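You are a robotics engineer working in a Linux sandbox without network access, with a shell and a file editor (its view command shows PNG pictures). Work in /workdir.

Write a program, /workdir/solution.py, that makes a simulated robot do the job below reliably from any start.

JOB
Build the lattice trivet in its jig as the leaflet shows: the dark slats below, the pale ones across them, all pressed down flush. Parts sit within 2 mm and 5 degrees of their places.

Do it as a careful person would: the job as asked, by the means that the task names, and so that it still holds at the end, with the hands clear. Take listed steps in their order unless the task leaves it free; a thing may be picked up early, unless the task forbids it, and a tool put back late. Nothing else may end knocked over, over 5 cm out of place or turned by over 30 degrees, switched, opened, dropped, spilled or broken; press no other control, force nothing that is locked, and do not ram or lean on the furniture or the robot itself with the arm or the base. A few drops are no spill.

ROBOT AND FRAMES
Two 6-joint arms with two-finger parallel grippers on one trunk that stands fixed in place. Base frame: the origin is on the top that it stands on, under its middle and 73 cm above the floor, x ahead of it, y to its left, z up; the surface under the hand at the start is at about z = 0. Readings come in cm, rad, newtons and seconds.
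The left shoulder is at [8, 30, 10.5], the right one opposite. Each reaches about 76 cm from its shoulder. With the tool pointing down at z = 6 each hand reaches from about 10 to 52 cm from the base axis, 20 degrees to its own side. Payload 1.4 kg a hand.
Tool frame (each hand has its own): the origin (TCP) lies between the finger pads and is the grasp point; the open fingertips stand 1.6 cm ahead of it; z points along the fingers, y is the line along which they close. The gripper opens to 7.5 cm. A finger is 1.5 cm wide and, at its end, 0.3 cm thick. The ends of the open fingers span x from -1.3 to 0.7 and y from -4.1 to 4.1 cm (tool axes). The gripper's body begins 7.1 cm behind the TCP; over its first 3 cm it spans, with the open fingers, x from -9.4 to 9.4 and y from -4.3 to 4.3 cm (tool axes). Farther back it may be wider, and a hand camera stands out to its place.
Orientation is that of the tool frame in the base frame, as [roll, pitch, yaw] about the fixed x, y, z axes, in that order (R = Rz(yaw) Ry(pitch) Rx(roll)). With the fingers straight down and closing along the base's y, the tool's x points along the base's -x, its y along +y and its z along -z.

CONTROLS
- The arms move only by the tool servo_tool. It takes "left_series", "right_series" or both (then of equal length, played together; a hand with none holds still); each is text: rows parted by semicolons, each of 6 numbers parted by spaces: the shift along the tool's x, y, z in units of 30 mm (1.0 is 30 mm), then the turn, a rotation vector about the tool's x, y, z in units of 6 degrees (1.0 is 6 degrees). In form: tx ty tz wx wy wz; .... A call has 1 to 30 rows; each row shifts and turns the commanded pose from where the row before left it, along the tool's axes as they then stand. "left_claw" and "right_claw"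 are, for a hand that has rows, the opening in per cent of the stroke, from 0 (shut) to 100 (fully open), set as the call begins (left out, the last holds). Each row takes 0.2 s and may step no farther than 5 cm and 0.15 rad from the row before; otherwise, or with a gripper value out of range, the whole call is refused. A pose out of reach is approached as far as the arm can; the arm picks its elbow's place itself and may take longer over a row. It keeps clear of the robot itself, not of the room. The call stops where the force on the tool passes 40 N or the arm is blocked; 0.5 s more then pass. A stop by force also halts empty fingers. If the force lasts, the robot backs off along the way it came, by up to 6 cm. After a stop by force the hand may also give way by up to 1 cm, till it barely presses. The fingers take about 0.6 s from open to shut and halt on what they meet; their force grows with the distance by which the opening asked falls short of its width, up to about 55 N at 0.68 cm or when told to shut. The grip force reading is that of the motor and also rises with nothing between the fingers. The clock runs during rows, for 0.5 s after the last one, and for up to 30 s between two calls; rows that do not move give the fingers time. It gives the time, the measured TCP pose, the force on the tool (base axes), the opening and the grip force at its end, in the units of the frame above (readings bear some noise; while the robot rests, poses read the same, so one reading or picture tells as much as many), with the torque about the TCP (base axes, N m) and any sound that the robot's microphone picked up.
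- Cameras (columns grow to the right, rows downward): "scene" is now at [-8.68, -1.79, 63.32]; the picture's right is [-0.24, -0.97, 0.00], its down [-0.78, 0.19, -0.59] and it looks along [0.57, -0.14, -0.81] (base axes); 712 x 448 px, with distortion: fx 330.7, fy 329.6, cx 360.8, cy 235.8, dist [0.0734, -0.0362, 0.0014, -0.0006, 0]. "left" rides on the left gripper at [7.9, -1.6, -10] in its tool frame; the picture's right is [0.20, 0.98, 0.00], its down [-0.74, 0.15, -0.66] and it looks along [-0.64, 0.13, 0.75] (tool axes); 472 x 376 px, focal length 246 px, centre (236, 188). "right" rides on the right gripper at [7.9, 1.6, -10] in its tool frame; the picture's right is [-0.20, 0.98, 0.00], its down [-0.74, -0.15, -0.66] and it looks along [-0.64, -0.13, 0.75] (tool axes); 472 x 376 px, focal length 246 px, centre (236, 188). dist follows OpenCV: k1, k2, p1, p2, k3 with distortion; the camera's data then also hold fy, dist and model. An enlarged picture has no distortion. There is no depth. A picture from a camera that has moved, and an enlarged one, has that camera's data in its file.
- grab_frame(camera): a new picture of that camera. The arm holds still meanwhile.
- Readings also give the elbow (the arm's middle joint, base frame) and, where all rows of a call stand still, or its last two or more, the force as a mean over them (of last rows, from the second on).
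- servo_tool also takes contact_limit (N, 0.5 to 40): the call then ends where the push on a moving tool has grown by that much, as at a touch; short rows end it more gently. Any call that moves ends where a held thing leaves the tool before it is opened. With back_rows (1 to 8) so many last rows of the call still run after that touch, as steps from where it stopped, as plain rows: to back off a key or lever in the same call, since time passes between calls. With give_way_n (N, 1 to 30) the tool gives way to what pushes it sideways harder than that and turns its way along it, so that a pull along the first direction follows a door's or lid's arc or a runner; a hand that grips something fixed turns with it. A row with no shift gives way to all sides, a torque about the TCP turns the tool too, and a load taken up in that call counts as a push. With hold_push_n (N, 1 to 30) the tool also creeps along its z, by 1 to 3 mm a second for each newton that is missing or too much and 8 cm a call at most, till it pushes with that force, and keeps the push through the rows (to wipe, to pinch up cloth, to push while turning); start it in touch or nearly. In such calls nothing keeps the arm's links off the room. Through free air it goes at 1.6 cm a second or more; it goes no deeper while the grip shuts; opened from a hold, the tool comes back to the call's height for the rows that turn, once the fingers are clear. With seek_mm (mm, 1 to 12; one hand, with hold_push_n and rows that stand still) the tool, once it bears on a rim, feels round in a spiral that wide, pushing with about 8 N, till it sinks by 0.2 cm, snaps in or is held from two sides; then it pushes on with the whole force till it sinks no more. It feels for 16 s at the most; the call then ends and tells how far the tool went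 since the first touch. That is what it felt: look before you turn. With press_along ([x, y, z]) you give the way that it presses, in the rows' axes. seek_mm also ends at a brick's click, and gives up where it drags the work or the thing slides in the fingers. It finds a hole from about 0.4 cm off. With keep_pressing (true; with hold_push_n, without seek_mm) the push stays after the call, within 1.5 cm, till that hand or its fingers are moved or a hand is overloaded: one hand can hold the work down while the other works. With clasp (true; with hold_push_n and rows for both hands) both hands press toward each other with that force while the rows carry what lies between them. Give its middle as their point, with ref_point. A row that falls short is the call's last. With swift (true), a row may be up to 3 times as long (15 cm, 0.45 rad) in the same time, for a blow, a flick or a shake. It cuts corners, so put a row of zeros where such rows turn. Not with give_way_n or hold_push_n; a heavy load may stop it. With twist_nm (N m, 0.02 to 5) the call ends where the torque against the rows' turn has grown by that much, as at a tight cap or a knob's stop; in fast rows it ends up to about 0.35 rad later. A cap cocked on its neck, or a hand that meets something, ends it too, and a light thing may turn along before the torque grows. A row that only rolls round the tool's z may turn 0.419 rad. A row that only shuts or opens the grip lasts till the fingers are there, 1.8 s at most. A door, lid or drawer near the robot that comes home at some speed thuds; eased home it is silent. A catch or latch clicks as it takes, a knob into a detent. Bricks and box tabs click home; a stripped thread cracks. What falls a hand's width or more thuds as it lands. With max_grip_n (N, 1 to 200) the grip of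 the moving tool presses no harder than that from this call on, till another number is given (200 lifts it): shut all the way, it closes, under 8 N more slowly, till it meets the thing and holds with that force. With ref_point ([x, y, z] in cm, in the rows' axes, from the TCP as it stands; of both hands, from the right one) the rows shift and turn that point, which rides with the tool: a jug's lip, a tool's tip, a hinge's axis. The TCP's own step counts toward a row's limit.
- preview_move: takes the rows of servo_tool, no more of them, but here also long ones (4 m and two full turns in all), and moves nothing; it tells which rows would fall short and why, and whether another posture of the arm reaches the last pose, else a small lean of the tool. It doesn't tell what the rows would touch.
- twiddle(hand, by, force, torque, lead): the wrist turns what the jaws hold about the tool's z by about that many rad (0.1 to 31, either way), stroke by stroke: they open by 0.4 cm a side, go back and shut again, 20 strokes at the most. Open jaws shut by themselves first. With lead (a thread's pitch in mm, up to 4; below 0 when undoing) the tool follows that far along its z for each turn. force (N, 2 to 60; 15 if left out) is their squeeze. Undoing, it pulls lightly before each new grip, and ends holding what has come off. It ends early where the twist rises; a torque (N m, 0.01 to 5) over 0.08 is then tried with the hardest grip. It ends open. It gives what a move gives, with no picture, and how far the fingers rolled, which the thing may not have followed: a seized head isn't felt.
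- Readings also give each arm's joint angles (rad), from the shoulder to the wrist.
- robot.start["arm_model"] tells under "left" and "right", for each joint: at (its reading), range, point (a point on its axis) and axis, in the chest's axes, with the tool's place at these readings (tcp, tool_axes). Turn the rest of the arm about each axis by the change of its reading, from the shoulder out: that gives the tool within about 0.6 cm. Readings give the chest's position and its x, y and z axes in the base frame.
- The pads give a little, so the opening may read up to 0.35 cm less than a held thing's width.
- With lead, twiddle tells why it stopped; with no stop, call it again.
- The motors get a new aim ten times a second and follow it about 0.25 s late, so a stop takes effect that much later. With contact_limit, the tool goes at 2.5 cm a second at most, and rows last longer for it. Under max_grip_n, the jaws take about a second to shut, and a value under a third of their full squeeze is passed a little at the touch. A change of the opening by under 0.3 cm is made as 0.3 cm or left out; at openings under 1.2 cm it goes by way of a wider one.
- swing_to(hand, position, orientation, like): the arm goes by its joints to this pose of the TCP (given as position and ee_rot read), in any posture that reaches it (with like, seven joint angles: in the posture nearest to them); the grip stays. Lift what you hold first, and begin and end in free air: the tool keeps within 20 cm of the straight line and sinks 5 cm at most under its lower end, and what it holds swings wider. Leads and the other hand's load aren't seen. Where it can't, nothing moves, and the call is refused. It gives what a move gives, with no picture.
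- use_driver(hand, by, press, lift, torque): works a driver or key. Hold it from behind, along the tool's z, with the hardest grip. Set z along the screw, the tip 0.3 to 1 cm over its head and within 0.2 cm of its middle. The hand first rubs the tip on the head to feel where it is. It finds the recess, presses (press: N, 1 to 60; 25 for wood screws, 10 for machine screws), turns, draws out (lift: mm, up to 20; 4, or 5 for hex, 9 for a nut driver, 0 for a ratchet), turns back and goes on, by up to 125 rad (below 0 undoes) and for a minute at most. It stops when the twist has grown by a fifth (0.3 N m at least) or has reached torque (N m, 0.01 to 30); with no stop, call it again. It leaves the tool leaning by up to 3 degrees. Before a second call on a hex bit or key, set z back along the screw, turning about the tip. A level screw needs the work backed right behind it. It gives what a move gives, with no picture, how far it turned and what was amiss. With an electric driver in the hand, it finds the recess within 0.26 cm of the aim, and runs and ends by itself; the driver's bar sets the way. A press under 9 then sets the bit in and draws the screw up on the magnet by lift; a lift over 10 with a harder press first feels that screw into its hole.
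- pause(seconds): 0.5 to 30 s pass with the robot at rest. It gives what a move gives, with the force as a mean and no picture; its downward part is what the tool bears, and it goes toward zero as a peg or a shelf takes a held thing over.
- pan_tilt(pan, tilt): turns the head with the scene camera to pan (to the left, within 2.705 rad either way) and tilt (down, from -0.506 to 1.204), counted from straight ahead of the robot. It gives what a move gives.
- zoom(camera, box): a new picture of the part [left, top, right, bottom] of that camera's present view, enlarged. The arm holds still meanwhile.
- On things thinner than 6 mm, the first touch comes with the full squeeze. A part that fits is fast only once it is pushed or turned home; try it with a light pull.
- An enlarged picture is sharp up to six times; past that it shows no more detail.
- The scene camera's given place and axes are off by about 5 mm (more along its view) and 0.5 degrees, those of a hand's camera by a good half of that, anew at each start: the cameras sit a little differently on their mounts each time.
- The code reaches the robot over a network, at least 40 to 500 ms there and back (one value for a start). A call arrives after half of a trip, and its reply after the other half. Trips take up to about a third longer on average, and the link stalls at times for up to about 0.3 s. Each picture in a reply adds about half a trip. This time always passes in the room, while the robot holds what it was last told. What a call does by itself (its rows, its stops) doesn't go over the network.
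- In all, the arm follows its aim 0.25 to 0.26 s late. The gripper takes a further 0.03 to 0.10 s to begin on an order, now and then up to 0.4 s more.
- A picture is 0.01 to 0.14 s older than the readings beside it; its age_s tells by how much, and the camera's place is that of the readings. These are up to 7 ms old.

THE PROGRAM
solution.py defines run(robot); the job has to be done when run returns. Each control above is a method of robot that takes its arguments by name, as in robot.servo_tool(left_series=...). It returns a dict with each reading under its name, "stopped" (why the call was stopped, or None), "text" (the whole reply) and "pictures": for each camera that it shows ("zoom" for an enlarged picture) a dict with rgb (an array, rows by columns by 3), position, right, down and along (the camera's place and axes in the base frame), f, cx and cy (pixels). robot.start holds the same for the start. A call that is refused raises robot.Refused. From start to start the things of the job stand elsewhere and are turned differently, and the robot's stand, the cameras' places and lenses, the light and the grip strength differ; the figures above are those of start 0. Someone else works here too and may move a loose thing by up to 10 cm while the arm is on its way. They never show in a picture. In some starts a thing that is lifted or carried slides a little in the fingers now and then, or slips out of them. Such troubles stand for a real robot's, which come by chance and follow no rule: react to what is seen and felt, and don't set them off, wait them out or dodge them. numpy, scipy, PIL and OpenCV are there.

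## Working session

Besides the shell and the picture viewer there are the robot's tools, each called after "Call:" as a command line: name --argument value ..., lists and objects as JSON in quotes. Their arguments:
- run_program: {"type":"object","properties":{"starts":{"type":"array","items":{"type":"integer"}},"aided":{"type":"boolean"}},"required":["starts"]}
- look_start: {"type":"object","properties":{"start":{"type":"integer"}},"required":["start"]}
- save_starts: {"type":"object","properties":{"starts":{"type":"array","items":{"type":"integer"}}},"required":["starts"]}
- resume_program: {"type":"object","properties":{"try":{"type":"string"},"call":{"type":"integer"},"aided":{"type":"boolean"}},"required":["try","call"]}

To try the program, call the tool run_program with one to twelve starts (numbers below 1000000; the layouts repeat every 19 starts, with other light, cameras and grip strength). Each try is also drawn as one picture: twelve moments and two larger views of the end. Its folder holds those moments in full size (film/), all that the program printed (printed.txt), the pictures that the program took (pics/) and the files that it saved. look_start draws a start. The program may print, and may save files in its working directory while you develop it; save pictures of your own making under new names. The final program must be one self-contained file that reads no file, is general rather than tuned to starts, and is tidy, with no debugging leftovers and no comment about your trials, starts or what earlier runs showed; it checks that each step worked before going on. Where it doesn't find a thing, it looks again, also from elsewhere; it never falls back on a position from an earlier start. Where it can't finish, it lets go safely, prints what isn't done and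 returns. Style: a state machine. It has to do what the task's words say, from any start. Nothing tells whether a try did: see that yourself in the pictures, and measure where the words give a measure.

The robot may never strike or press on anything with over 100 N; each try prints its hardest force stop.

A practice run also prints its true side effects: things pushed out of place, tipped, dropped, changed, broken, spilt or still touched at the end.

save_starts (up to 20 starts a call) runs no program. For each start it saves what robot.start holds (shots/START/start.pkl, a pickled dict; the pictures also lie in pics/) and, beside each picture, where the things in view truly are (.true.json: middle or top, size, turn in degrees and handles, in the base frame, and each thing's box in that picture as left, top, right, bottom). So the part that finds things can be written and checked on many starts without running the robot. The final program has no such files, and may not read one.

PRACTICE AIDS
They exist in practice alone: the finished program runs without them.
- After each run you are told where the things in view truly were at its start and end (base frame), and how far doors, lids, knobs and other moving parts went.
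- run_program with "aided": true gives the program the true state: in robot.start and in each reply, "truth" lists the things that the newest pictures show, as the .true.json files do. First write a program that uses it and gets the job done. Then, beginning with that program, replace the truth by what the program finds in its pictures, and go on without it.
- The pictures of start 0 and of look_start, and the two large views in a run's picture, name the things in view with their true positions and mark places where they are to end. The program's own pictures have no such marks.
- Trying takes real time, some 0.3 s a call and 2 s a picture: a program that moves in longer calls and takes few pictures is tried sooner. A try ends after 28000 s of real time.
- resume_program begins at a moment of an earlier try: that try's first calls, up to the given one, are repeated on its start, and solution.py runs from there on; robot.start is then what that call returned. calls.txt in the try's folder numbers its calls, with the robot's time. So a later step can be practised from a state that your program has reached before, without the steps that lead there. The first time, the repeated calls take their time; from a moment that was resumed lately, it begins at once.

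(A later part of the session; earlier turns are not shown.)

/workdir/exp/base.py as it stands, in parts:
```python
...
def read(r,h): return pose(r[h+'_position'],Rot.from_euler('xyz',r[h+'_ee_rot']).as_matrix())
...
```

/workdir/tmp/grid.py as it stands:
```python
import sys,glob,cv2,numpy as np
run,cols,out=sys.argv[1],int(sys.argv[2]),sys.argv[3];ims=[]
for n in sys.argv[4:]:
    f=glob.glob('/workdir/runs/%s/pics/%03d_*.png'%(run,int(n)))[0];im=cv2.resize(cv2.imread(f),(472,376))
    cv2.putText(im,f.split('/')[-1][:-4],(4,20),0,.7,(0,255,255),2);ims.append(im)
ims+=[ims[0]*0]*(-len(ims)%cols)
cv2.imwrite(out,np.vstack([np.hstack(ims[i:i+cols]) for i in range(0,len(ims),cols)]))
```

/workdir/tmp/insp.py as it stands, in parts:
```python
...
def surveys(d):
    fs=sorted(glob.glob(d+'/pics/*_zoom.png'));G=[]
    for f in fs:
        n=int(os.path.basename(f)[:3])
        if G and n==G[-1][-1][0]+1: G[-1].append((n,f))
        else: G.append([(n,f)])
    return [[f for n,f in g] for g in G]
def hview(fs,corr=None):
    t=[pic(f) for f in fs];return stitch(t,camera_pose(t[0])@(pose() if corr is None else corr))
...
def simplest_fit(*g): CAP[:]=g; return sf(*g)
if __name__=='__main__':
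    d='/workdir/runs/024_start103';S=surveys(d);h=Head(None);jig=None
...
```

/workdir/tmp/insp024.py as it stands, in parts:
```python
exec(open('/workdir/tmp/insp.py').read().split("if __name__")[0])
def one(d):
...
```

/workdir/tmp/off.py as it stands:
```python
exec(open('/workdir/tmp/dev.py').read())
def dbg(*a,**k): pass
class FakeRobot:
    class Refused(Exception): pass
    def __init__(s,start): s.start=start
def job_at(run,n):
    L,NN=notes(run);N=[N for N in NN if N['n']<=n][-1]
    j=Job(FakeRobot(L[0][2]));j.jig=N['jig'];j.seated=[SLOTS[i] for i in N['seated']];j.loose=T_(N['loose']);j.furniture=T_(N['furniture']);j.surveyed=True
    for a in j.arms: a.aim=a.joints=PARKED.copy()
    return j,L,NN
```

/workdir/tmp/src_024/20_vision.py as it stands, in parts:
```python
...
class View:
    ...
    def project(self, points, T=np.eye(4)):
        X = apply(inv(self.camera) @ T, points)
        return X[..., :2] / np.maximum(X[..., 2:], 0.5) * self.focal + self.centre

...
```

Call:
run_program --starts '[110,111,112,113,114,115,116,117,118,119,120,121]'

```text
start 110: the program ran to its end; ended at 1550 s after 809 calls; force stops 0; side effects: none; picture: runs/025_start110/film.png
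truly, at the start (base frame, cm): trivet jig middle [37.6, 10.8, 2.0], turned -5.0 degrees; long walnut slat middle [36.4, 50.8, 1.9], turned 146.0 degrees; long walnut slat middle [30.7, 26.4, 2.0], turned 9.0 degrees; short walnut slat middle [28.8, 36.6, 2.0], turned 176.0 degrees; short walnut slat middle [43.7, 34.0, 2.0], turned -8.0 degrees; long maple slat middle [39.0, -9.9, 1.8], turned -150.0 degrees; long maple slat middle [34.5, -23.5, 2.0], turned 1.0 degrees; long maple slat middle [33.7, -28.3, 2.0], turned 0.0 degrees; short maple slat middle [32.9, -18.7, 2.0], turned -1.0 degrees; short maple slat middle [38.1, -36.6, 1.9], turned 82.0 degrees; dark slat board middle [35.1, 37.5, 0.5], turned -88.0 degrees; pale slat board middle [34.5, -23.5, 0.5], turned -90.0 degrees; trivet leaflet middle [62.7, 8.1, 13.3], turned -90.0 degrees; orange featherboard middle [33.4, 66.0, 0.7], turned 1.0 degrees
truly, at the end (base frame, cm): trivet jig middle [37.6, 10.8, 2.0], turned -5.0 degrees; long walnut slat middle [37.4, 8.8, 4.5], turned 175.0 degrees; long walnut slat middle [37.7, 12.8, 4.5], turned -5.0 degrees; short walnut slat middle [38.1, 16.8, 4.5], turned 175.0 degrees; short walnut slat middle [37.0, 4.9, 4.5], turned -5.0 degrees; long maple slat middle [33.5, 11.2, 4.5], turned 85.0 degrees; long maple slat middle [41.5, 10.5, 4.5], turned 85.0 degrees; long maple slat middle [37.5, 10.8, 4.5], turned 85.0 degrees; short maple slat middle [29.6, 11.5, 4.5], turned 85.0 degrees; short maple slat middle [45.5, 10.1, 4.5], turned -95.0 degrees; orange featherboard middle [33.4, 66.0, 0.7], turned 1.0 degrees; new featherboard middle [33.4, 75.5, 0.7], turned -4.0 degrees; dark slat board middle [35.1, 37.5, 0.5], turned -88.0 degrees
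Setback: the long pale slat does not sit flush.
Setback: the long pale slat does not go into its slot.
Setback: a long pale slat does not sit in its place.
Setback: the long pale slat does not sit flush.
Setback: the jig is not where it was.
Setback: a long pale slat does not sit in its place.
Setback: a long pale slat does not sit in its place.
Setback: a long pale slat does not sit in its place.
Setback: a short dark slat does not sit in its place.
Setback: the fingers did not close on the short dark slat as they should.
The trivet is built.

start 111: the program ran to its end; ended at 625 s after 327 calls; force stops 0; side effects: none; picture: runs/025_start111/film.png
truly, at the start (base frame, cm): trivet jig middle [31.6, -5.8, 2.0], turned -15.0 degrees; long walnut slat middle [44.1, 21.9, 2.0], turned 176.0 degrees; long walnut slat middle [33.9, 13.5, 0.6], turned 172.0 degrees; short walnut slat middle [46.6, 35.8, 2.0], turned -27.0 degrees; short walnut slat middle [44.9, 29.1, 2.0], turned 177.0 degrees; long maple slat middle [39.1, -24.2, 2.0], turned 1.0 degrees; long maple slat middle [33.7, -33.9, 2.0], turned -178.0 degrees; long maple slat middle [37.1, -38.5, 2.0], turned -1.0 degrees; short maple slat middle [39.8, -29.3, 2.0], turned 17.0 degrees; short maple slat middle [44.6, -43.5, 2.0], turned -157.0 degrees; dark slat board middle [38.5, 28.9, 0.5], turned -89.0 degrees; pale slat board middle [38.1, -33.8, 0.5], turned -91.0 degrees; orange featherboard middle [38.4, 56.0, 0.7], turned 1.0 degrees; trivet leaflet middle [66.6, -11.0, 13.3], turned -93.0 degrees; new featherboard middle [38.4, 65.5, 0.7], turned -4.0 degrees
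truly, at the end (base frame, cm): trivet jig middle [31.6, -5.8, 2.0], turned -15.0 degrees; long walnut slat middle [32.1, -3.9, 4.5], turned 165.0 degrees; long walnut slat middle [31.0, -7.7, 4.5], turned -15.0 degrees; short walnut slat middle [30.0, -11.6, 4.5], turned -15.0 degrees; short walnut slat middle [33.1, 0.0, 4.5], turned 165.0 degrees; long maple slat middle [35.4, -6.9, 4.5], turned 75.0 degrees; long maple slat middle [31.5, -5.8, 4.5], turned -105.0 degrees; long maple slat middle [27.7, -4.8, 4.5], turned 75.0 degrees; short maple slat middle [23.8, -3.8, 4.5], turned 75.0 degrees; short maple slat middle [39.3, -7.9, 4.5], turned -105.0 degrees; orange featherboard middle [38.4, 56.0, 0.7], turned 1.0 degrees; new featherboard middle [38.4, 65.5, 0.7], turned -4.0 degrees
The trivet is built.

start 112: the program ran to its end; ended at 612 s after 347 calls; force stops 0; side effects: none; picture: runs/025_start112/film.png
truly, at the start (base frame, cm): trivet jig middle [40.0, 12.0, 2.0], turned -90.0 degrees; long walnut slat middle [48.0, 55.1, 2.0], turned -123.0 degrees; long walnut slat middle [44.8, 32.7, 2.0], turned -3.0 degrees; short walnut slat middle [37.7, 41.7, 2.0], turned 178.0 degrees; long maple slat middle [34.3, -5.1, 0.6], turned 176.0 degrees; long maple slat middle [47.2, -18.4, 2.0], turned 1.0 degrees; long maple slat middle [39.6, -24.7, 2.0], turned 3.0 degrees; short maple slat middle [38.3, -15.2, 2.0], turned 2.0 degrees; short maple slat middle [41.4, -27.5, 2.0], turned 180.0 degrees; pale slat board middle [40.1, -19.9, 0.5], turned -87.0 degrees; dark slat board middle [39.5, 42.5, 0.5], turned -90.0 degrees; trivet leaflet middle [68.0, 10.2, 13.3], turned -90.0 degrees; orange featherboard middle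 [38.4, 71.0, 0.7], turned 1.0 degrees
truly, at the end (base frame, cm): trivet jig middle [40.0, 12.0, 2.0], turned -90.0 degrees; long walnut slat middle [42.0, 12.0, 4.5], turned 90.0 degrees; long walnut slat middle [38.0, 12.0, 4.5], turned -90.0 degrees; short walnut slat middle [34.0, 12.0, 4.5], turned 90.0 degrees; short walnut slat middle [46.0, 12.0, 4.5], turned 90.0 degrees; long maple slat middle [39.9, 16.0, 4.5], turned 0.0 degrees; long maple slat middle [39.9, 12.0, 4.5], turned 0.0 degrees; long maple slat middle [39.9, 8.0, 4.5], turned 0.0 degrees; short maple slat middle [40.0, 19.9, 4.5], turned -180.0 degrees; short maple slat middle [40.0, 4.0, 4.5], turned 180.0 degrees; orange featherboard middle [38.4, 71.0, 0.7], turned 1.0 degrees; new featherboard middle [38.4, 80.5, 0.7], turned -4.0 degrees
Setback: the short pale slat is not where it was.
The trivet is built.

start 113: the program ran to its end; ended at 998 s after 456 calls; force stops 0; side effects: none; picture: runs/025_start113/film.png
truly, at the start (base frame, cm): trivet jig middle [31.1, 12.2, 2.0], turned -116.0 degrees; long walnut slat middle [27.5, 45.5, 2.0], turned -2.0 degrees; long walnut slat middle [28.5, 33.8, 2.0], turned 0.0 degrees; short walnut slat middle [36.7, 39.2, 2.0], turned 165.0 degrees; short walnut slat middle [33.5, 54.7, 2.0], turned -171.0 degrees; long maple slat middle [30.3, -8.9, 2.0], turned 2.0 degrees; long maple slat middle [25.4, -13.3, 2.0], turned -172.0 degrees; long maple slat middle [22.2, -22.9, 2.0], turned 174.0 degrees; short maple slat middle [38.7, -22.7, 2.0], turned 18.0 degrees; short maple slat middle [27.1, -28.1, 2.0], turned -2.0 degrees; pale slat board middle [29.5, -18.5, 0.5], turned -90.0 degrees; dark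 slat board middle [29.5, 42.5, 0.5], turned -90.0 degrees; trivet leaflet middle [57.5, 12.0, 13.3], turned -90.0 degrees; orange featherboard middle [28.4, 71.0, 0.7], turned 1.0 degrees
truly, at the end (base frame, cm): trivet jig middle [31.1, 12.2, 2.0], turned -116.0 degrees; long walnut slat middle [32.9, 11.3, 4.5], turned -116.0 degrees; long walnut slat middle [29.3, 13.1, 4.5], turned -116.0 degrees; short walnut slat middle [25.7, 14.9, 4.5], turned 64.0 degrees; short walnut slat middle [36.4, 9.6, 4.5], turned 64.0 degrees; long maple slat middle [31.1, 12.2, 4.5], turned -26.0 degrees; long maple slat middle [29.3, 8.6, 4.5], turned 154.0 degrees; long maple slat middle [32.8, 15.8, 4.5], turned -26.0 degrees; short maple slat middle [34.6, 19.4, 4.5], turned -26.0 degrees; short maple slat middle [27.5, 5.0, 4.5], turned -26.0 degrees; orange featherboard middle [28.4, 71.0, 0.7], turned 1.0 degrees; dark slat board middle [29.5, 42.5, 0.5], turned -90.0 degrees; new featherboard middle [28.4, 80.5, 0.7], turned -4.0 degrees
Setback: the long pale slat does not sit flush.
The trivet is built.

start 114: the program ran to its end; ended at 767 s after 358 calls; force stops 0; side effects: none; picture: runs/025_start114/film.png
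truly, at the start (base frame, cm): trivet jig middle [42.2, -8.3, 2.0], turned 83.0 degrees; long walnut slat middle [36.0, 27.0, 2.0], turned -9.0 degrees; long walnut slat middle [37.2, 13.4, 2.0], turned 168.0 degrees; short walnut slat middle [38.5, 21.3, 2.0], turned -23.0 degrees; short walnut slat middle [44.1, 33.9, 2.0], turned 144.0 degrees; long maple slat middle [33.2, -22.8, 1.1], turned 173.0 degrees; long maple slat middle [40.1, -38.6, 2.0], turned 1.0 degrees; long maple slat middle [47.1, -44.2, 2.0], turned 0.0 degrees; short maple slat middle [38.5, -33.8, 2.0], turned -1.0 degrees; short maple slat middle [42.0, -52.2, 1.8], turned -152.0 degrees; dark slat board middle [37.6, 23.8, 0.5], turned -97.0 degrees; pale slat board middle [40.1, -38.6, 0.5], turned -90.0 degrees; orange featherboard middle [38.4, 51.0, 0.7], turned 1.0 degrees; new featherboard middle [38.4, 60.5, 0.7], turned -4.0 degrees; trivet leaflet middle [67.3, -7.4, 13.3], turned -90.0 degrees; black star knob middle [28.5, 70.5, 1.4], turned 90.0 degrees
truly, at the end (base frame, cm): trivet jig middle [42.2, -8.3, 2.0], turned 83.0 degrees; long walnut slat middle [44.2, -8.5, 4.5], turned 83.0 degrees; long walnut slat middle [40.2, -8.0, 4.5], turned 83.0 degrees; short walnut slat middle [36.2, -7.6, 4.5], turned -97.0 degrees; short walnut slat middle [48.2, -9.0, 4.5], turned 83.0 degrees; long maple slat middle [42.7, -4.3, 4.5], turned -7.0 degrees; long maple slat middle [42.2, -8.3, 4.5], turned -7.0 degrees; long maple slat middle [41.7, -12.2, 4.5], turned -7.0 degrees; short maple slat middle [41.2, -16.2, 4.5], turned -6.0 degrees; short maple slat middle [43.2, -0.3, 4.5], turned 174.0 degrees; black star knob middle [28.5, 70.5, 1.4], turned 90.0 degrees;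 new featherboard middle [38.4, 60.5, 0.7], turned -4.0 degrees; orange featherboard middle [38.4, 51.0, 0.7], turned 1.0 degrees
The trivet is built.

start 115: the program ran to its end; ended at 699 s after 394 calls; force stops 0; side effects: none; picture: runs/025_start115/film.png
truly, at the start (base frame, cm): trivet jig middle [35.0, 2.0, 2.0], turned -90.0 degrees; long walnut slat middle [44.1, 34.5, 2.0], turned -85.0 degrees; long walnut slat middle [26.9, 17.0, 0.6], turned 1.0 degrees; short walnut slat middle [31.3, 29.7, 2.0], turned -11.0 degrees; short walnut slat middle [26.9, 41.4, 2.0], turned 131.0 degrees; long maple slat middle [39.1, -15.7, 2.0], turned -164.0 degrees; long maple slat middle [33.0, -26.6, 2.0], turned -2.0 degrees; long maple slat middle [31.9, -31.3, 2.0], turned -3.0 degrees; short maple slat middle [31.6, -21.7, 2.0], turned -4.0 degrees; short maple slat middle [30.4, -40.2, 0.6], turned 176.0 degrees; dark slat board middle [33.2, 33.2, 0.5], turned -80.0 degrees; pale slat board middle [33.0, -26.6, 0.5], turned -93.0 degrees; orange featherboard middle [33.4, 61.0, 0.7], turned 1.0 degrees; trivet leaflet middle [62.5, 2.0, 13.3], turned -90.0 degrees; new featherboard middle [33.4, 70.5, 0.7], turned -4.0 degrees
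truly, at the end (base frame, cm): trivet jig middle [35.0, 2.0, 2.0], turned -90.0 degrees; long walnut slat middle [33.0, 2.0, 4.5], turned 90.0 degrees; long walnut slat middle [37.0, 2.0, 4.5], turned 90.0 degrees; short walnut slat middle [29.0, 2.0, 4.5], turned -90.0 degrees; short walnut slat middle [41.0, 2.0, 4.5], turned 90.0 degrees; long maple slat middle [34.9, 6.0, 4.5], turned -180.0 degrees; long maple slat middle [34.9, -2.0, 4.5], turned 0.0 degrees; long maple slat middle [34.9, 2.0, 4.5], turned 0.0 degrees; short maple slat middle [34.9, -6.1, 4.5], turned 0.0 degrees; short maple slat middle [34.9, 10.0, 4.5], turned 0.0 degrees; orange featherboard middle [33.4, 61.0, 0.7], turned 1.0 degrees; new featherboard middle [33.4, 70.5, 0.7], turned -4.0 degrees; dark slat board middle [33.2, 33.2, 0.5], turned -80.0 degrees
Setback: the long dark slat does not sit flush.
The trivet is built.

start 116: the program ran to its end; ended at 744 s after 384 calls; force stops 0; side effects: none; picture: runs/025_start116/film.png
truly, at the start (base frame, cm): trivet jig middle [35.5, 11.3, 2.0], turned -76.0 degrees; long walnut slat middle [40.6, 46.8, 2.0], turned 11.0 degrees; long walnut slat middle [37.2, 33.7, 2.0], turned -7.0 degrees; short walnut slat middle [39.2, 37.0, 2.0], turned 166.0 degrees; short walnut slat middle [36.2, 56.9, 0.6], turned -6.0 degrees; long maple slat middle [40.3, -9.5, 2.0], turned 0.0 degrees; long maple slat middle [39.1, -19.1, 2.0], turned -1.0 degrees; long maple slat middle [38.2, -23.9, 2.0], turned -2.0 degrees; short maple slat middle [37.7, -14.2, 2.0], turned -3.0 degrees; short maple slat middle [36.7, -32.1, 1.9], turned -140.0 degrees; pale slat board middle [39.1, -19.1, 0.5], turned -92.0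 degrees; dark slat board middle [39.2, 42.2, 0.5], turned -97.0 degrees; trivet leaflet middle [67.5, 12.0, 13.3], turned -90.0 degrees; orange featherboard middle [38.4, 71.0, 0.7], turned 1.0 degrees
truly, at the end (base frame, cm): trivet jig middle [35.5, 11.3, 2.0], turned -76.0 degrees; long walnut slat middle [37.4, 11.8, 4.5], turned -76.0 degrees; long walnut slat middle [33.5, 10.8, 4.5], turned -76.0 degrees; short walnut slat middle [29.7, 9.8, 4.5], turned 104.0 degrees; short walnut slat middle [41.3, 12.7, 4.5], turned 104.0 degrees; long maple slat middle [34.5, 15.2, 4.5], turned 14.0 degrees; long maple slat middle [36.4, 7.4, 4.5], turned 14.0 degrees; long maple slat middle [35.5, 11.3, 4.5], turned 14.0 degrees; short maple slat middle [37.4, 3.5, 4.5], turned 14.0 degrees; short maple slat middle [33.5, 19.1, 4.5], turned 14.0 degrees; orange featherboard middle [38.4, 71.0, 0.7], turned 1.0 degrees; new featherboard middle [38.4, 80.5, 0.7], turned -4.0 degrees; dark slat board middle [39.2, 42.2, 0.5], turned -97.0 degrees
The trivet is built.

start 117: the program ran to its end; ended at 486 s after 314 calls; force stops 0; side effects: none; picture: runs/025_start117/film.png
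truly, at the start (base frame, cm): trivet jig middle [34.5, -7.1, 2.0], turned 92.0 degrees; long walnut slat middle [32.9, 24.9, 2.0], turned 1.0 degrees; long walnut slat middle [32.3, 19.6, 2.0], turned -169.0 degrees; short walnut slat middle [45.0, 33.1, 2.0], turned -88.0 degrees; short walnut slat middle [33.9, 30.5, 2.0], turned -16.0 degrees; long maple slat middle [40.7, -26.6, 2.0], turned 1.0 degrees; long maple slat middle [39.7, -36.2, 2.0], turned 0.0 degrees; long maple slat middle [33.8, -41.1, 2.0], turned 0.0 degrees; short maple slat middle [38.2, -31.4, 2.0], turned -2.0 degrees; short maple slat middle [40.5, -49.0, 2.0], turned -85.0 degrees; pale slat board middle [39.7, -36.2, 0.5], turned -91.0 degrees; dark slat board middle [35.1, 22.0, 0.5], turned -87.0 degrees; orange featherboard middle [38.4, 51.0, 0.7], turned 1.0 degrees; new featherboard middle [38.4, 60.5, 0.7], turned -4.0 degrees; trivet leaflet middle [66.7, -6.0, 13.3], turned -90.0 degrees; black star knob middle [28.5, 70.5, 1.4], turned 90.0 degrees
truly, at the end (base frame, cm): trivet jig middle [34.5, -7.1, 2.0], turned 92.0 degrees; long walnut slat middle [32.5, -7.2, 4.5], turned -88.0 degrees; long walnut slat middle [36.5, -7.1, 4.5], turned 92.0 degrees; short walnut slat middle [40.5, -6.9, 4.5], turned 92.0 degrees; short walnut slat middle [28.5, -7.4, 4.5], turned -88.0 degrees; long maple slat middle [34.3, -3.2, 4.5], turned 2.0 degrees; long maple slat middle [34.6, -11.2, 4.5], turned 2.0 degrees; long maple slat middle [34.5, -7.2, 4.5], turned 2.0 degrees; short maple slat middle [34.8, -15.2, 4.5], turned 2.0 degrees; short maple slat middle [34.1, 0.8, 4.5], turned 2.0 degrees; black star knob middle [28.5, 70.5, 1.4], turned 90.0 degrees; new featherboard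 middle [38.4, 60.5, 0.7], turned -4.0 degrees; orange featherboard middle [38.4, 51.0, 0.7], turned 1.0 degrees; pale slat board middle [39.7, -36.2, 0.5], turned -91.0 degrees
The trivet is built.

start 118: the program ran to its end; ended at 540 s after 309 calls; force stops 0; side effects: none; picture: runs/025_start118/film.png
truly, at the start (base frame, cm): trivet jig middle [38.0, 4.1, 2.0], turned -90.0 degrees; long walnut slat middle [36.7, 36.3, 2.0], turned -2.0 degrees; long walnut slat middle [47.1, 26.7, 2.0], turned -4.0 degrees; short walnut slat middle [32.3, 26.8, 2.0], turned -104.0 degrees; short walnut slat middle [47.7, 30.6, 2.0], turned 2.0 degrees; long maple slat middle [38.3, -16.8, 2.0], turned 6.0 degrees; long maple slat middle [38.1, -27.7, 2.0], turned -1.0 degrees; long maple slat middle [37.2, -32.4, 2.0], turned -2.0 degrees; short maple slat middle [38.0, -23.1, 2.0], turned -3.0 degrees; short maple slat middle [32.9, -39.2, 2.0], turned -151.0 degrees; dark slat board middle [38.6, 33.3, 0.5], turned -90.0 degrees; pale slat board middle [38.1, -27.7, 0.5], turned -92.0 degrees; orange featherboard middle [38.4, 61.0, 0.7], turned 1.0 degrees; trivet leaflet middle [66.0, 1.2, 13.3], turned -92.0 degrees; new featherboard middle [38.4, 70.5, 0.7], turned -4.0 degrees
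truly, at the end (base frame, cm): trivet jig middle [38.0, 4.1, 2.0], turned -90.0 degrees; long walnut slat middle [36.0, 4.1, 4.5], turned -90.0 degrees; long walnut slat middle [40.0, 4.1, 4.5], turned -90.0 degrees; short walnut slat middle [32.0, 4.1, 4.5], turned -90.0 degrees; short walnut slat middle [44.0, 4.1, 4.5], turned -90.0 degrees; long maple slat middle [38.0, 8.1, 4.5], turned 0.0 degrees; long maple slat middle [38.0, 0.1, 4.5], turned 0.0 degrees; long maple slat middle [38.0, 4.1, 4.5], turned 0.0 degrees; short maple slat middle [38.1, 12.1, 4.5], turned 0.0 degrees; short maple slat middle [38.0, -3.9, 4.5], turned 179.0 degrees; orange featherboard middle [38.4, 61.0, 0.7], turned 1.0 degrees; new featherboard middle [38.4, 70.5, 0.7], turned -4.0 degrees
The trivet is built.

start 119: the program ran to its end; ended at 527 s after 313 calls; force stops 0; side effects: none; picture: runs/025_start119/film.png
truly, at the start (base frame, cm): trivet jig middle [40.0, -3.0, 2.0], turned -90.0 degrees; long walnut slat middle [35.8, 29.5, 2.0], turned 179.0 degrees; long walnut slat middle [36.0, 16.8, 2.0], turned -162.0 degrees; short walnut slat middle [49.2, 30.0, 2.0], turned 97.0 degrees; short walnut slat middle [39.1, 34.2, 2.0], turned 170.0 degrees; long maple slat middle [41.3, -22.7, 2.0], turned 1.0 degrees; long maple slat middle [40.4, -32.3, 2.0], turned 0.0 degrees; long maple slat middle [39.5, -37.1, 2.0], turned -1.0 degrees; short maple slat middle [36.1, -27.6, 2.0], turned -168.0 degrees; short maple slat middle [42.9, -44.0, 2.0], turned -165.0 degrees; dark slat board middle [38.7, 28.8, 0.5], turned -88.0 degrees; pale slat board middle [40.4, -32.3, 0.5], turned -91.0 degrees; orange featherboard middle [38.4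, 56.0, 0.7], turned 1.0 degrees; new featherboard middle [38.4, 65.5, 0.7], turned -4.0 degrees; trivet leaflet middle [68.2, -3.6, 13.3], turned -90.0 degrees
truly, at the end (base frame, cm): trivet jig middle [40.0, -3.0, 2.0], turned -90.0 degrees; long walnut slat middle [38.0, -3.1, 4.5], turned 90.0 degrees; long walnut slat middle [42.0, -3.0, 4.5], turned 90.0 degrees; short walnut slat middle [46.0, -3.0, 4.5], turned 90.0 degrees; short walnut slat middle [34.0, -3.1, 4.5], turned 90.0 degrees; long maple slat middle [40.0, 0.9, 4.5], turned 0.0 degrees; long maple slat middle [40.0, -3.1, 4.5], turned 0.0 degrees; long maple slat middle [40.0, -7.1, 4.5], turned 0.0 degrees; short maple slat middle [40.0, -11.1, 4.5], turned -180.0 degrees; short maple slat middle [40.0, 4.9, 4.5], turned -180.0 degrees; orange featherboard middle [38.4, 56.0, 0.7], turned 1.0 degrees; new featherboard middle [38.4, 65.5, 0.7], turned -4.0 degrees
The trivet is built.

start 120: the program ran to its end; ended at 475 s after 292 calls; force stops 0; side effects: none; picture: runs/025_start120/film.png
truly, at the start (base frame, cm): trivet jig middle [21.8, -4.9, 2.0], turned -20.0 degrees; long walnut slat middle [27.5, 30.5, 2.0], turned -2.0 degrees; long walnut slat middle [23.5, 16.2, 2.0], turned 174.0 degrees; short walnut slat middle [29.5, 24.5, 2.0], turned 2.0 degrees; short walnut slat middle [32.2, 39.7, 2.0], turned 71.0 degrees; long maple slat middle [30.5, -24.1, 2.0], turned 3.0 degrees; long maple slat middle [37.3, -32.1, 2.0], turned 6.0 degrees; long maple slat middle [22.7, -37.5, 2.0], turned -177.0 degrees; short maple slat middle [28.7, -47.1, 1.9], turned 109.0 degrees; short maple slat middle [36.4, -45.7, 2.0], turned 145.0 degrees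; dark slat board middle [29.5, 27.5, 0.5], turned -90.0 degrees; pale slat board middle [29.9, -33.7, 0.5], turned -89.0 degrees; orange featherboard middle [28.4, 56.0, 0.7], turned 1.0 degrees; trivet leaflet middle [57.4, -3.5, 13.3], turned -91.0 degrees; new featherboard middle [28.4, 65.5, 0.7], turned -4.0 degrees
truly, at the end (base frame, cm): trivet jig middle [21.8, -4.9, 2.0], turned -20.0 degrees; long walnut slat middle [22.4, -3.0, 4.5], turned -20.0 degrees; long walnut slat middle [21.1, -6.8, 4.5], turned 160.0 degrees; short walnut slat middle [23.8, 0.7, 4.5], turned -20.0 degrees; short walnut slat middle [19.7, -10.6, 4.5], turned -20.0 degrees; long maple slat middle [21.8, -4.9, 4.5], turned 70.0 degrees; long maple slat middle [18.0, -3.6, 4.5], turned 70.0 degrees; long maple slat middle [25.5, -6.3, 4.5], turned -110.0 degrees; short maple slat middle [14.2, -2.2, 4.5], turned -109.0 degrees; short maple slat middle [29.3, -7.6, 4.5], turned -109.0 degrees; orange featherboard middle [28.4, 56.0, 0.7], turned 1.0 degrees; new featherboard middle [28.4, 65.5, 0.7], turned -4.0 degrees; pale slat board middle [29.9, -33.7, 0.5], turned -89.0 degrees
The trivet is built.

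start 121: the program ran to its end; ended at 704 s after 402 calls; force stops 0; side effects: none; picture: runs/025_start121/film.png
truly, at the start (base frame, cm): trivet jig middle [33.5, 11.6, 2.0], turned 23.0 degrees; long walnut slat middle [32.1, 54.0, 2.0], turned 57.0 degrees; long walnut slat middle [38.5, 33.8, 2.0], turned 0.0 degrees; short walnut slat middle [32.5, 38.5, 2.0], turned 1.0 degrees; short walnut slat middle [46.5, 53.2, 2.0], turned -14.0 degrees; long maple slat middle [36.6, -7.6, 2.0], turned 175.0 degrees; long maple slat middle [39.5, -18.5, 2.0], turned 1.0 degrees; long maple slat middle [38.7, -23.3, 2.0], turned 0.0 degrees; short maple slat middle [37.9, -13.7, 2.0], turned -1.0 degrees; short maple slat middle [31.6, -31.8, 1.1], turned 0.0 degrees; pale slat board middle [39.5, -18.5, 0.5], turned -90.0 degrees; dark slat board middle [39.5, 42.5, 0.5], turned -90.0 degrees; trivet leaflet middle [67.5, 12.7, 13.3], turned -92.0 degrees; orange featherboard middle [38.4, 71.0, 0.7], turned 1.0 degrees
truly, at the end (base frame, cm): trivet jig middle [33.5, 11.6, 2.0], turned 23.0 degrees; long walnut slat middle [34.2, 9.8, 4.5], turned 23.0 degrees; long walnut slat middle [32.7, 13.5, 4.5], turned 23.0 degrees; short walnut slat middle [31.1, 17.1, 4.5], turned 23.0 degrees; short walnut slat middle [35.8, 6.1, 4.5], turned 23.0 degrees; long maple slat middle [33.4, 11.6, 4.5], turned 113.0 degrees; long maple slat middle [37.1, 13.2, 4.5], turned 113.0 degrees; long maple slat middle [29.7, 10.1, 4.5], turned 113.0 degrees; short maple slat middle [40.8, 14.8, 4.5], turned 113.0 degrees; short maple slat middle [26.1, 8.5, 4.5], turned 113.0 degrees; orange featherboard middle [38.4, 71.0, 0.7], turned 1.0 degrees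; new featherboard middle [38.4, 80.5, 0.7], turned -4.0 degrees; dark slat board middle [39.5, 42.5, 0.5], turned -90.0 degrees
Setback: the right arm was stopped (stopped in row 6 (right hand): the held thing left the tool; the commanded pose is now the measured one).
Setback: the left hand does not get over the short pale slat.
The trivet is built.
```

View /workdir/runs/025_start110/film.png

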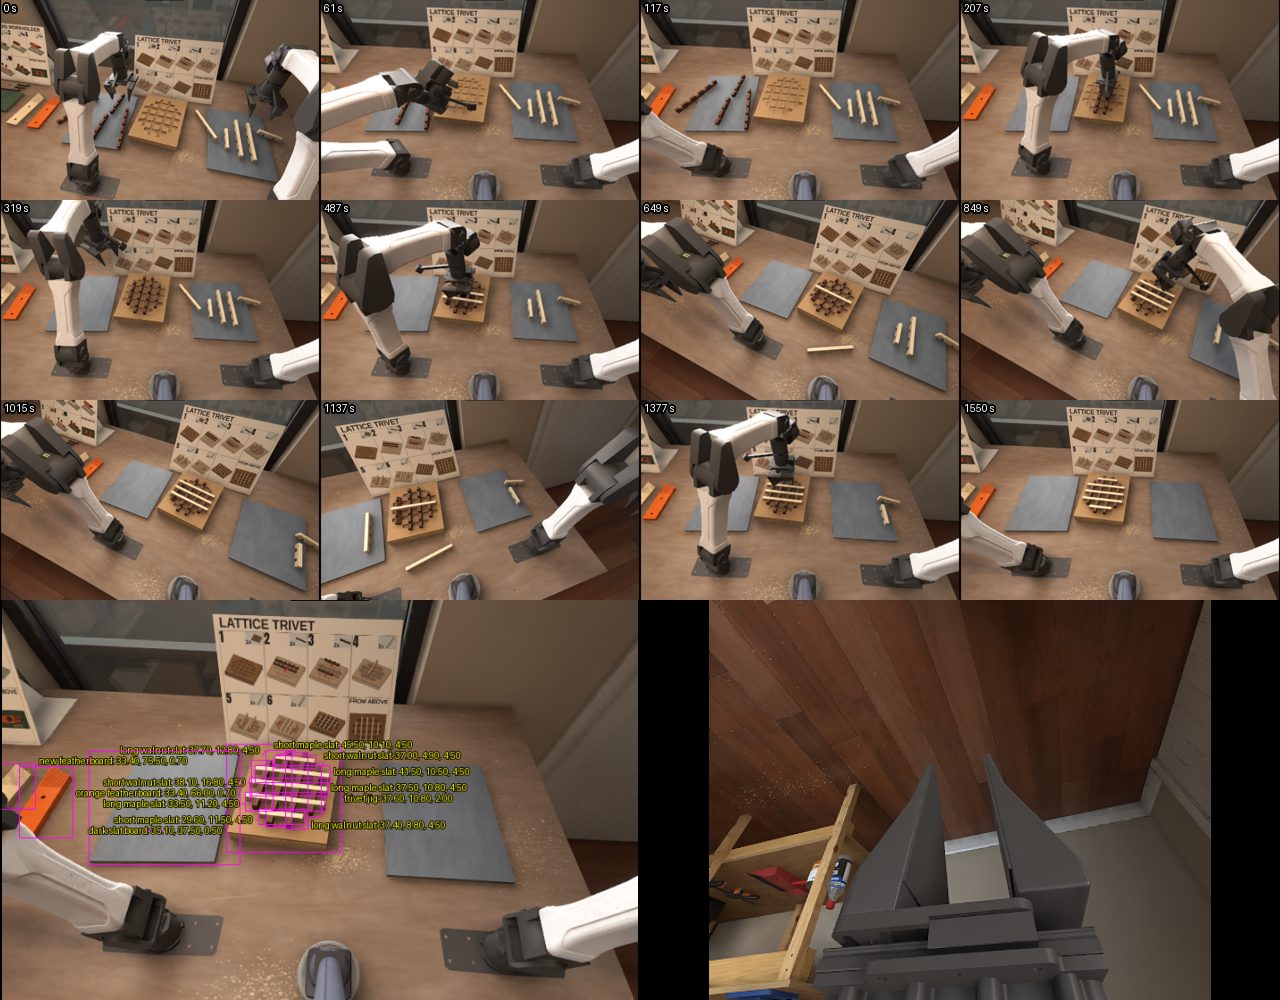

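```bash
cd /workdir; for s in 110 121 113; do echo == $s; awk '{printf "%s:%s:%s\n", $1,int($2),substr($4,1,4)}' runs/025_start$s/calls.txt | grep -E "pan_|paus" | tr '\n' ' '; echo; ls runs/025_start$s/pics | grep -E "(left|right|scene).png" | sed 's/.png//;s/_left/L/;s/_right/R/;s/_scene/SCENE/' | tr '\n' ' '; echo; done
```

```text
== 110
3:11:pan_ 39:121:pan_ 140:295:pan_ 358:648:pan_ 538:967:paus 541:982:pan_ 555:1015:pan_ 579:1078:pan_ 603:1137:pan_ 627:1197:pan_ 643:1230:paus 647:1241:pan_ 802:1546:pan_ 
000L 000R 000SCENE 006SCENE 016L 019L 022L 026L 029L 036R 040R 044R 047R 049R 055SCENE 064L 066L 071L 073L 077L 083L 089L 092L 094L 098L 101L 103L 109L 114L 117L 119L 123L 126L 128L 133L 139L 141L 144L 149L 151L 154L 159L 165L 169SCENE 179L 183L 188L 191L 193L 211L 220L 225L 237L 242L 247R 249R 253R 256R 259R 273R 279R 285L 287L 291L 293L 295L 301L 306L 315L 319L 327L 331L 346L 351L 365L 369L 378L 382L 389L 393L 401SCENE 410L 412L 416L 418L 421L 427L 432L 434L 436L 440L 443L 445L 458L 462L 471L 476L 484L 488L 499L 504L 509R 511R 515R 517R 519R 525R 531R 536L 538L 542L 544L 550L 552L 556L 559L 561L 568L 573L 578R 580R 584R 586R 591SCENE 599R 605SCENE 614L 616L 620L 622L 630SCENE 639L 642L 646L 648L 655SCENE 664L 667L 671L 673L 679SCENE 687L 690L 699SCENE 707L 710L 714L 716L 718L 723L 728L 730L 732L 737L 739L 741L 747L 752L 754L 756L 760L 762L 764L 771L 777L 781R 784R 789R 791R 793R 799R 804R 807R 809R 813R 817R 825L 827L 831L 833L 836L 848L 853L 858SCENE 
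== 121
3:11:pan_ 38:107:pan_ 146:268:pan_ 193:350:paus 197:360:pan_ 308:559:paus 313:575:pan_ 395:703:pan_ 
000L 000R 000SCENE 005SCENE 015L 018L 021L 024L 026L 033R 036R 040R 043R 045R 050SCENE 059L 061L 066L 068L 072L 076L 082L 085L 088L 093L 095L 098L 110L 115L 118L 121L 125L 128L 131L 135L 141L 143L 147L 152L 155L 157L 162L 168L 172SCENE 182L 185L 190L 193L 195L 203L 209L 213R 217R 227SCENE 236R 239R 244R 246R 248R 256R 261R 263R 265R 271R 273R 282L 284L 288L 291L 293L 299L 304L 309R 312R 316R 318R 320R 327R 333R 338L 351SCENE 359R 362R 367R 370R 378L 381L 387L 389L 391L 405L 410L 427L 432L 436SCENE 
== 113
3:12:pan_ 39:125:pan_ 160:356:pan_ 270:603:pan_ 295:670:pan_ 348:780:pan_ 449:994:pan_ 
000L 000R 000SCENE 006SCENE 016L 019L 021L 025L 028L 035R 039R 043R 046R 048R 053SCENE 062L 065L 070L 073L 076L 085L 090L 099L 105L 107L 109L 114L 116L 119L 125L 131L 133L 136L 140L 142L 146L 152L 158L 160L 163L 169L 171L 174L 179L 184L 190SCENE 200L 202L 207L 210L 212L 221L 227L 232R 235R 239R 241R 243R 251R 256R 258R 260R 264R 268R 277L 279L 284L 286L 292L 295L 299L 301L 309SCENE 318L 321L 326L 328L 335SCENE 344L 346L 351L 353L 355L 367L 372L 374L 377L 381L 383L 390SCENE 399L 401L 405L 407L 411L 419L 424L 427R 429R 434R 436R 438R 446R 451R 453R 455R 459R 462R 470L 472L 476L 478L 480L 487L 492L 495SCENE 
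```

```bash
cd /workdir; cat > tmp/jigs.py <<'E'
exec(open('/workdir/tmp/insp.py').read().split("if __name__")[0])
d=glob.glob('/workdir/runs/'+sys.argv[1])[0];c=np.array(eval(sys.argv[2]));ims=[]
for fs in surveys(d)[2:]:
    v=hview(fs);q=v.project(c+np.array([(15,17,0),(15,-17,0),(-15,-17,0),(-15,17,0)])).astype(np.float32)
    M=cv2.getPerspectiveTransform(q,np.float32([(0,0),(630,0),(630,555),(0,555)]))
    im=cv2.warpPerspective(np.clip(v.rgb,0,255).astype(np.uint8)[...,::-1],M,(630,555),flags=cv2.INTER_CUBIC)
    cv2.putText(im,os.path.basename(fs[0])[:3],(4,24),0,.8,(0,255,255),2);ims.append(im)
ims+=[ims[0]*0]*(-len(ims)%3)
cv2.imwrite('/workdir/tmp/a.png',np.vstack([np.hstack(ims[i:i+3]) for i in range(0,len(ims),3)]))
E
python tmp/jigs.py 025_start110 "(38.5,10.8,4.5)"; python tmp/grid.py 025_start110 4 tmp/b.png 188 191 193 211 220 225 237 242 256 259 273 279 285 287 291 293
```

```text
(no output)
```

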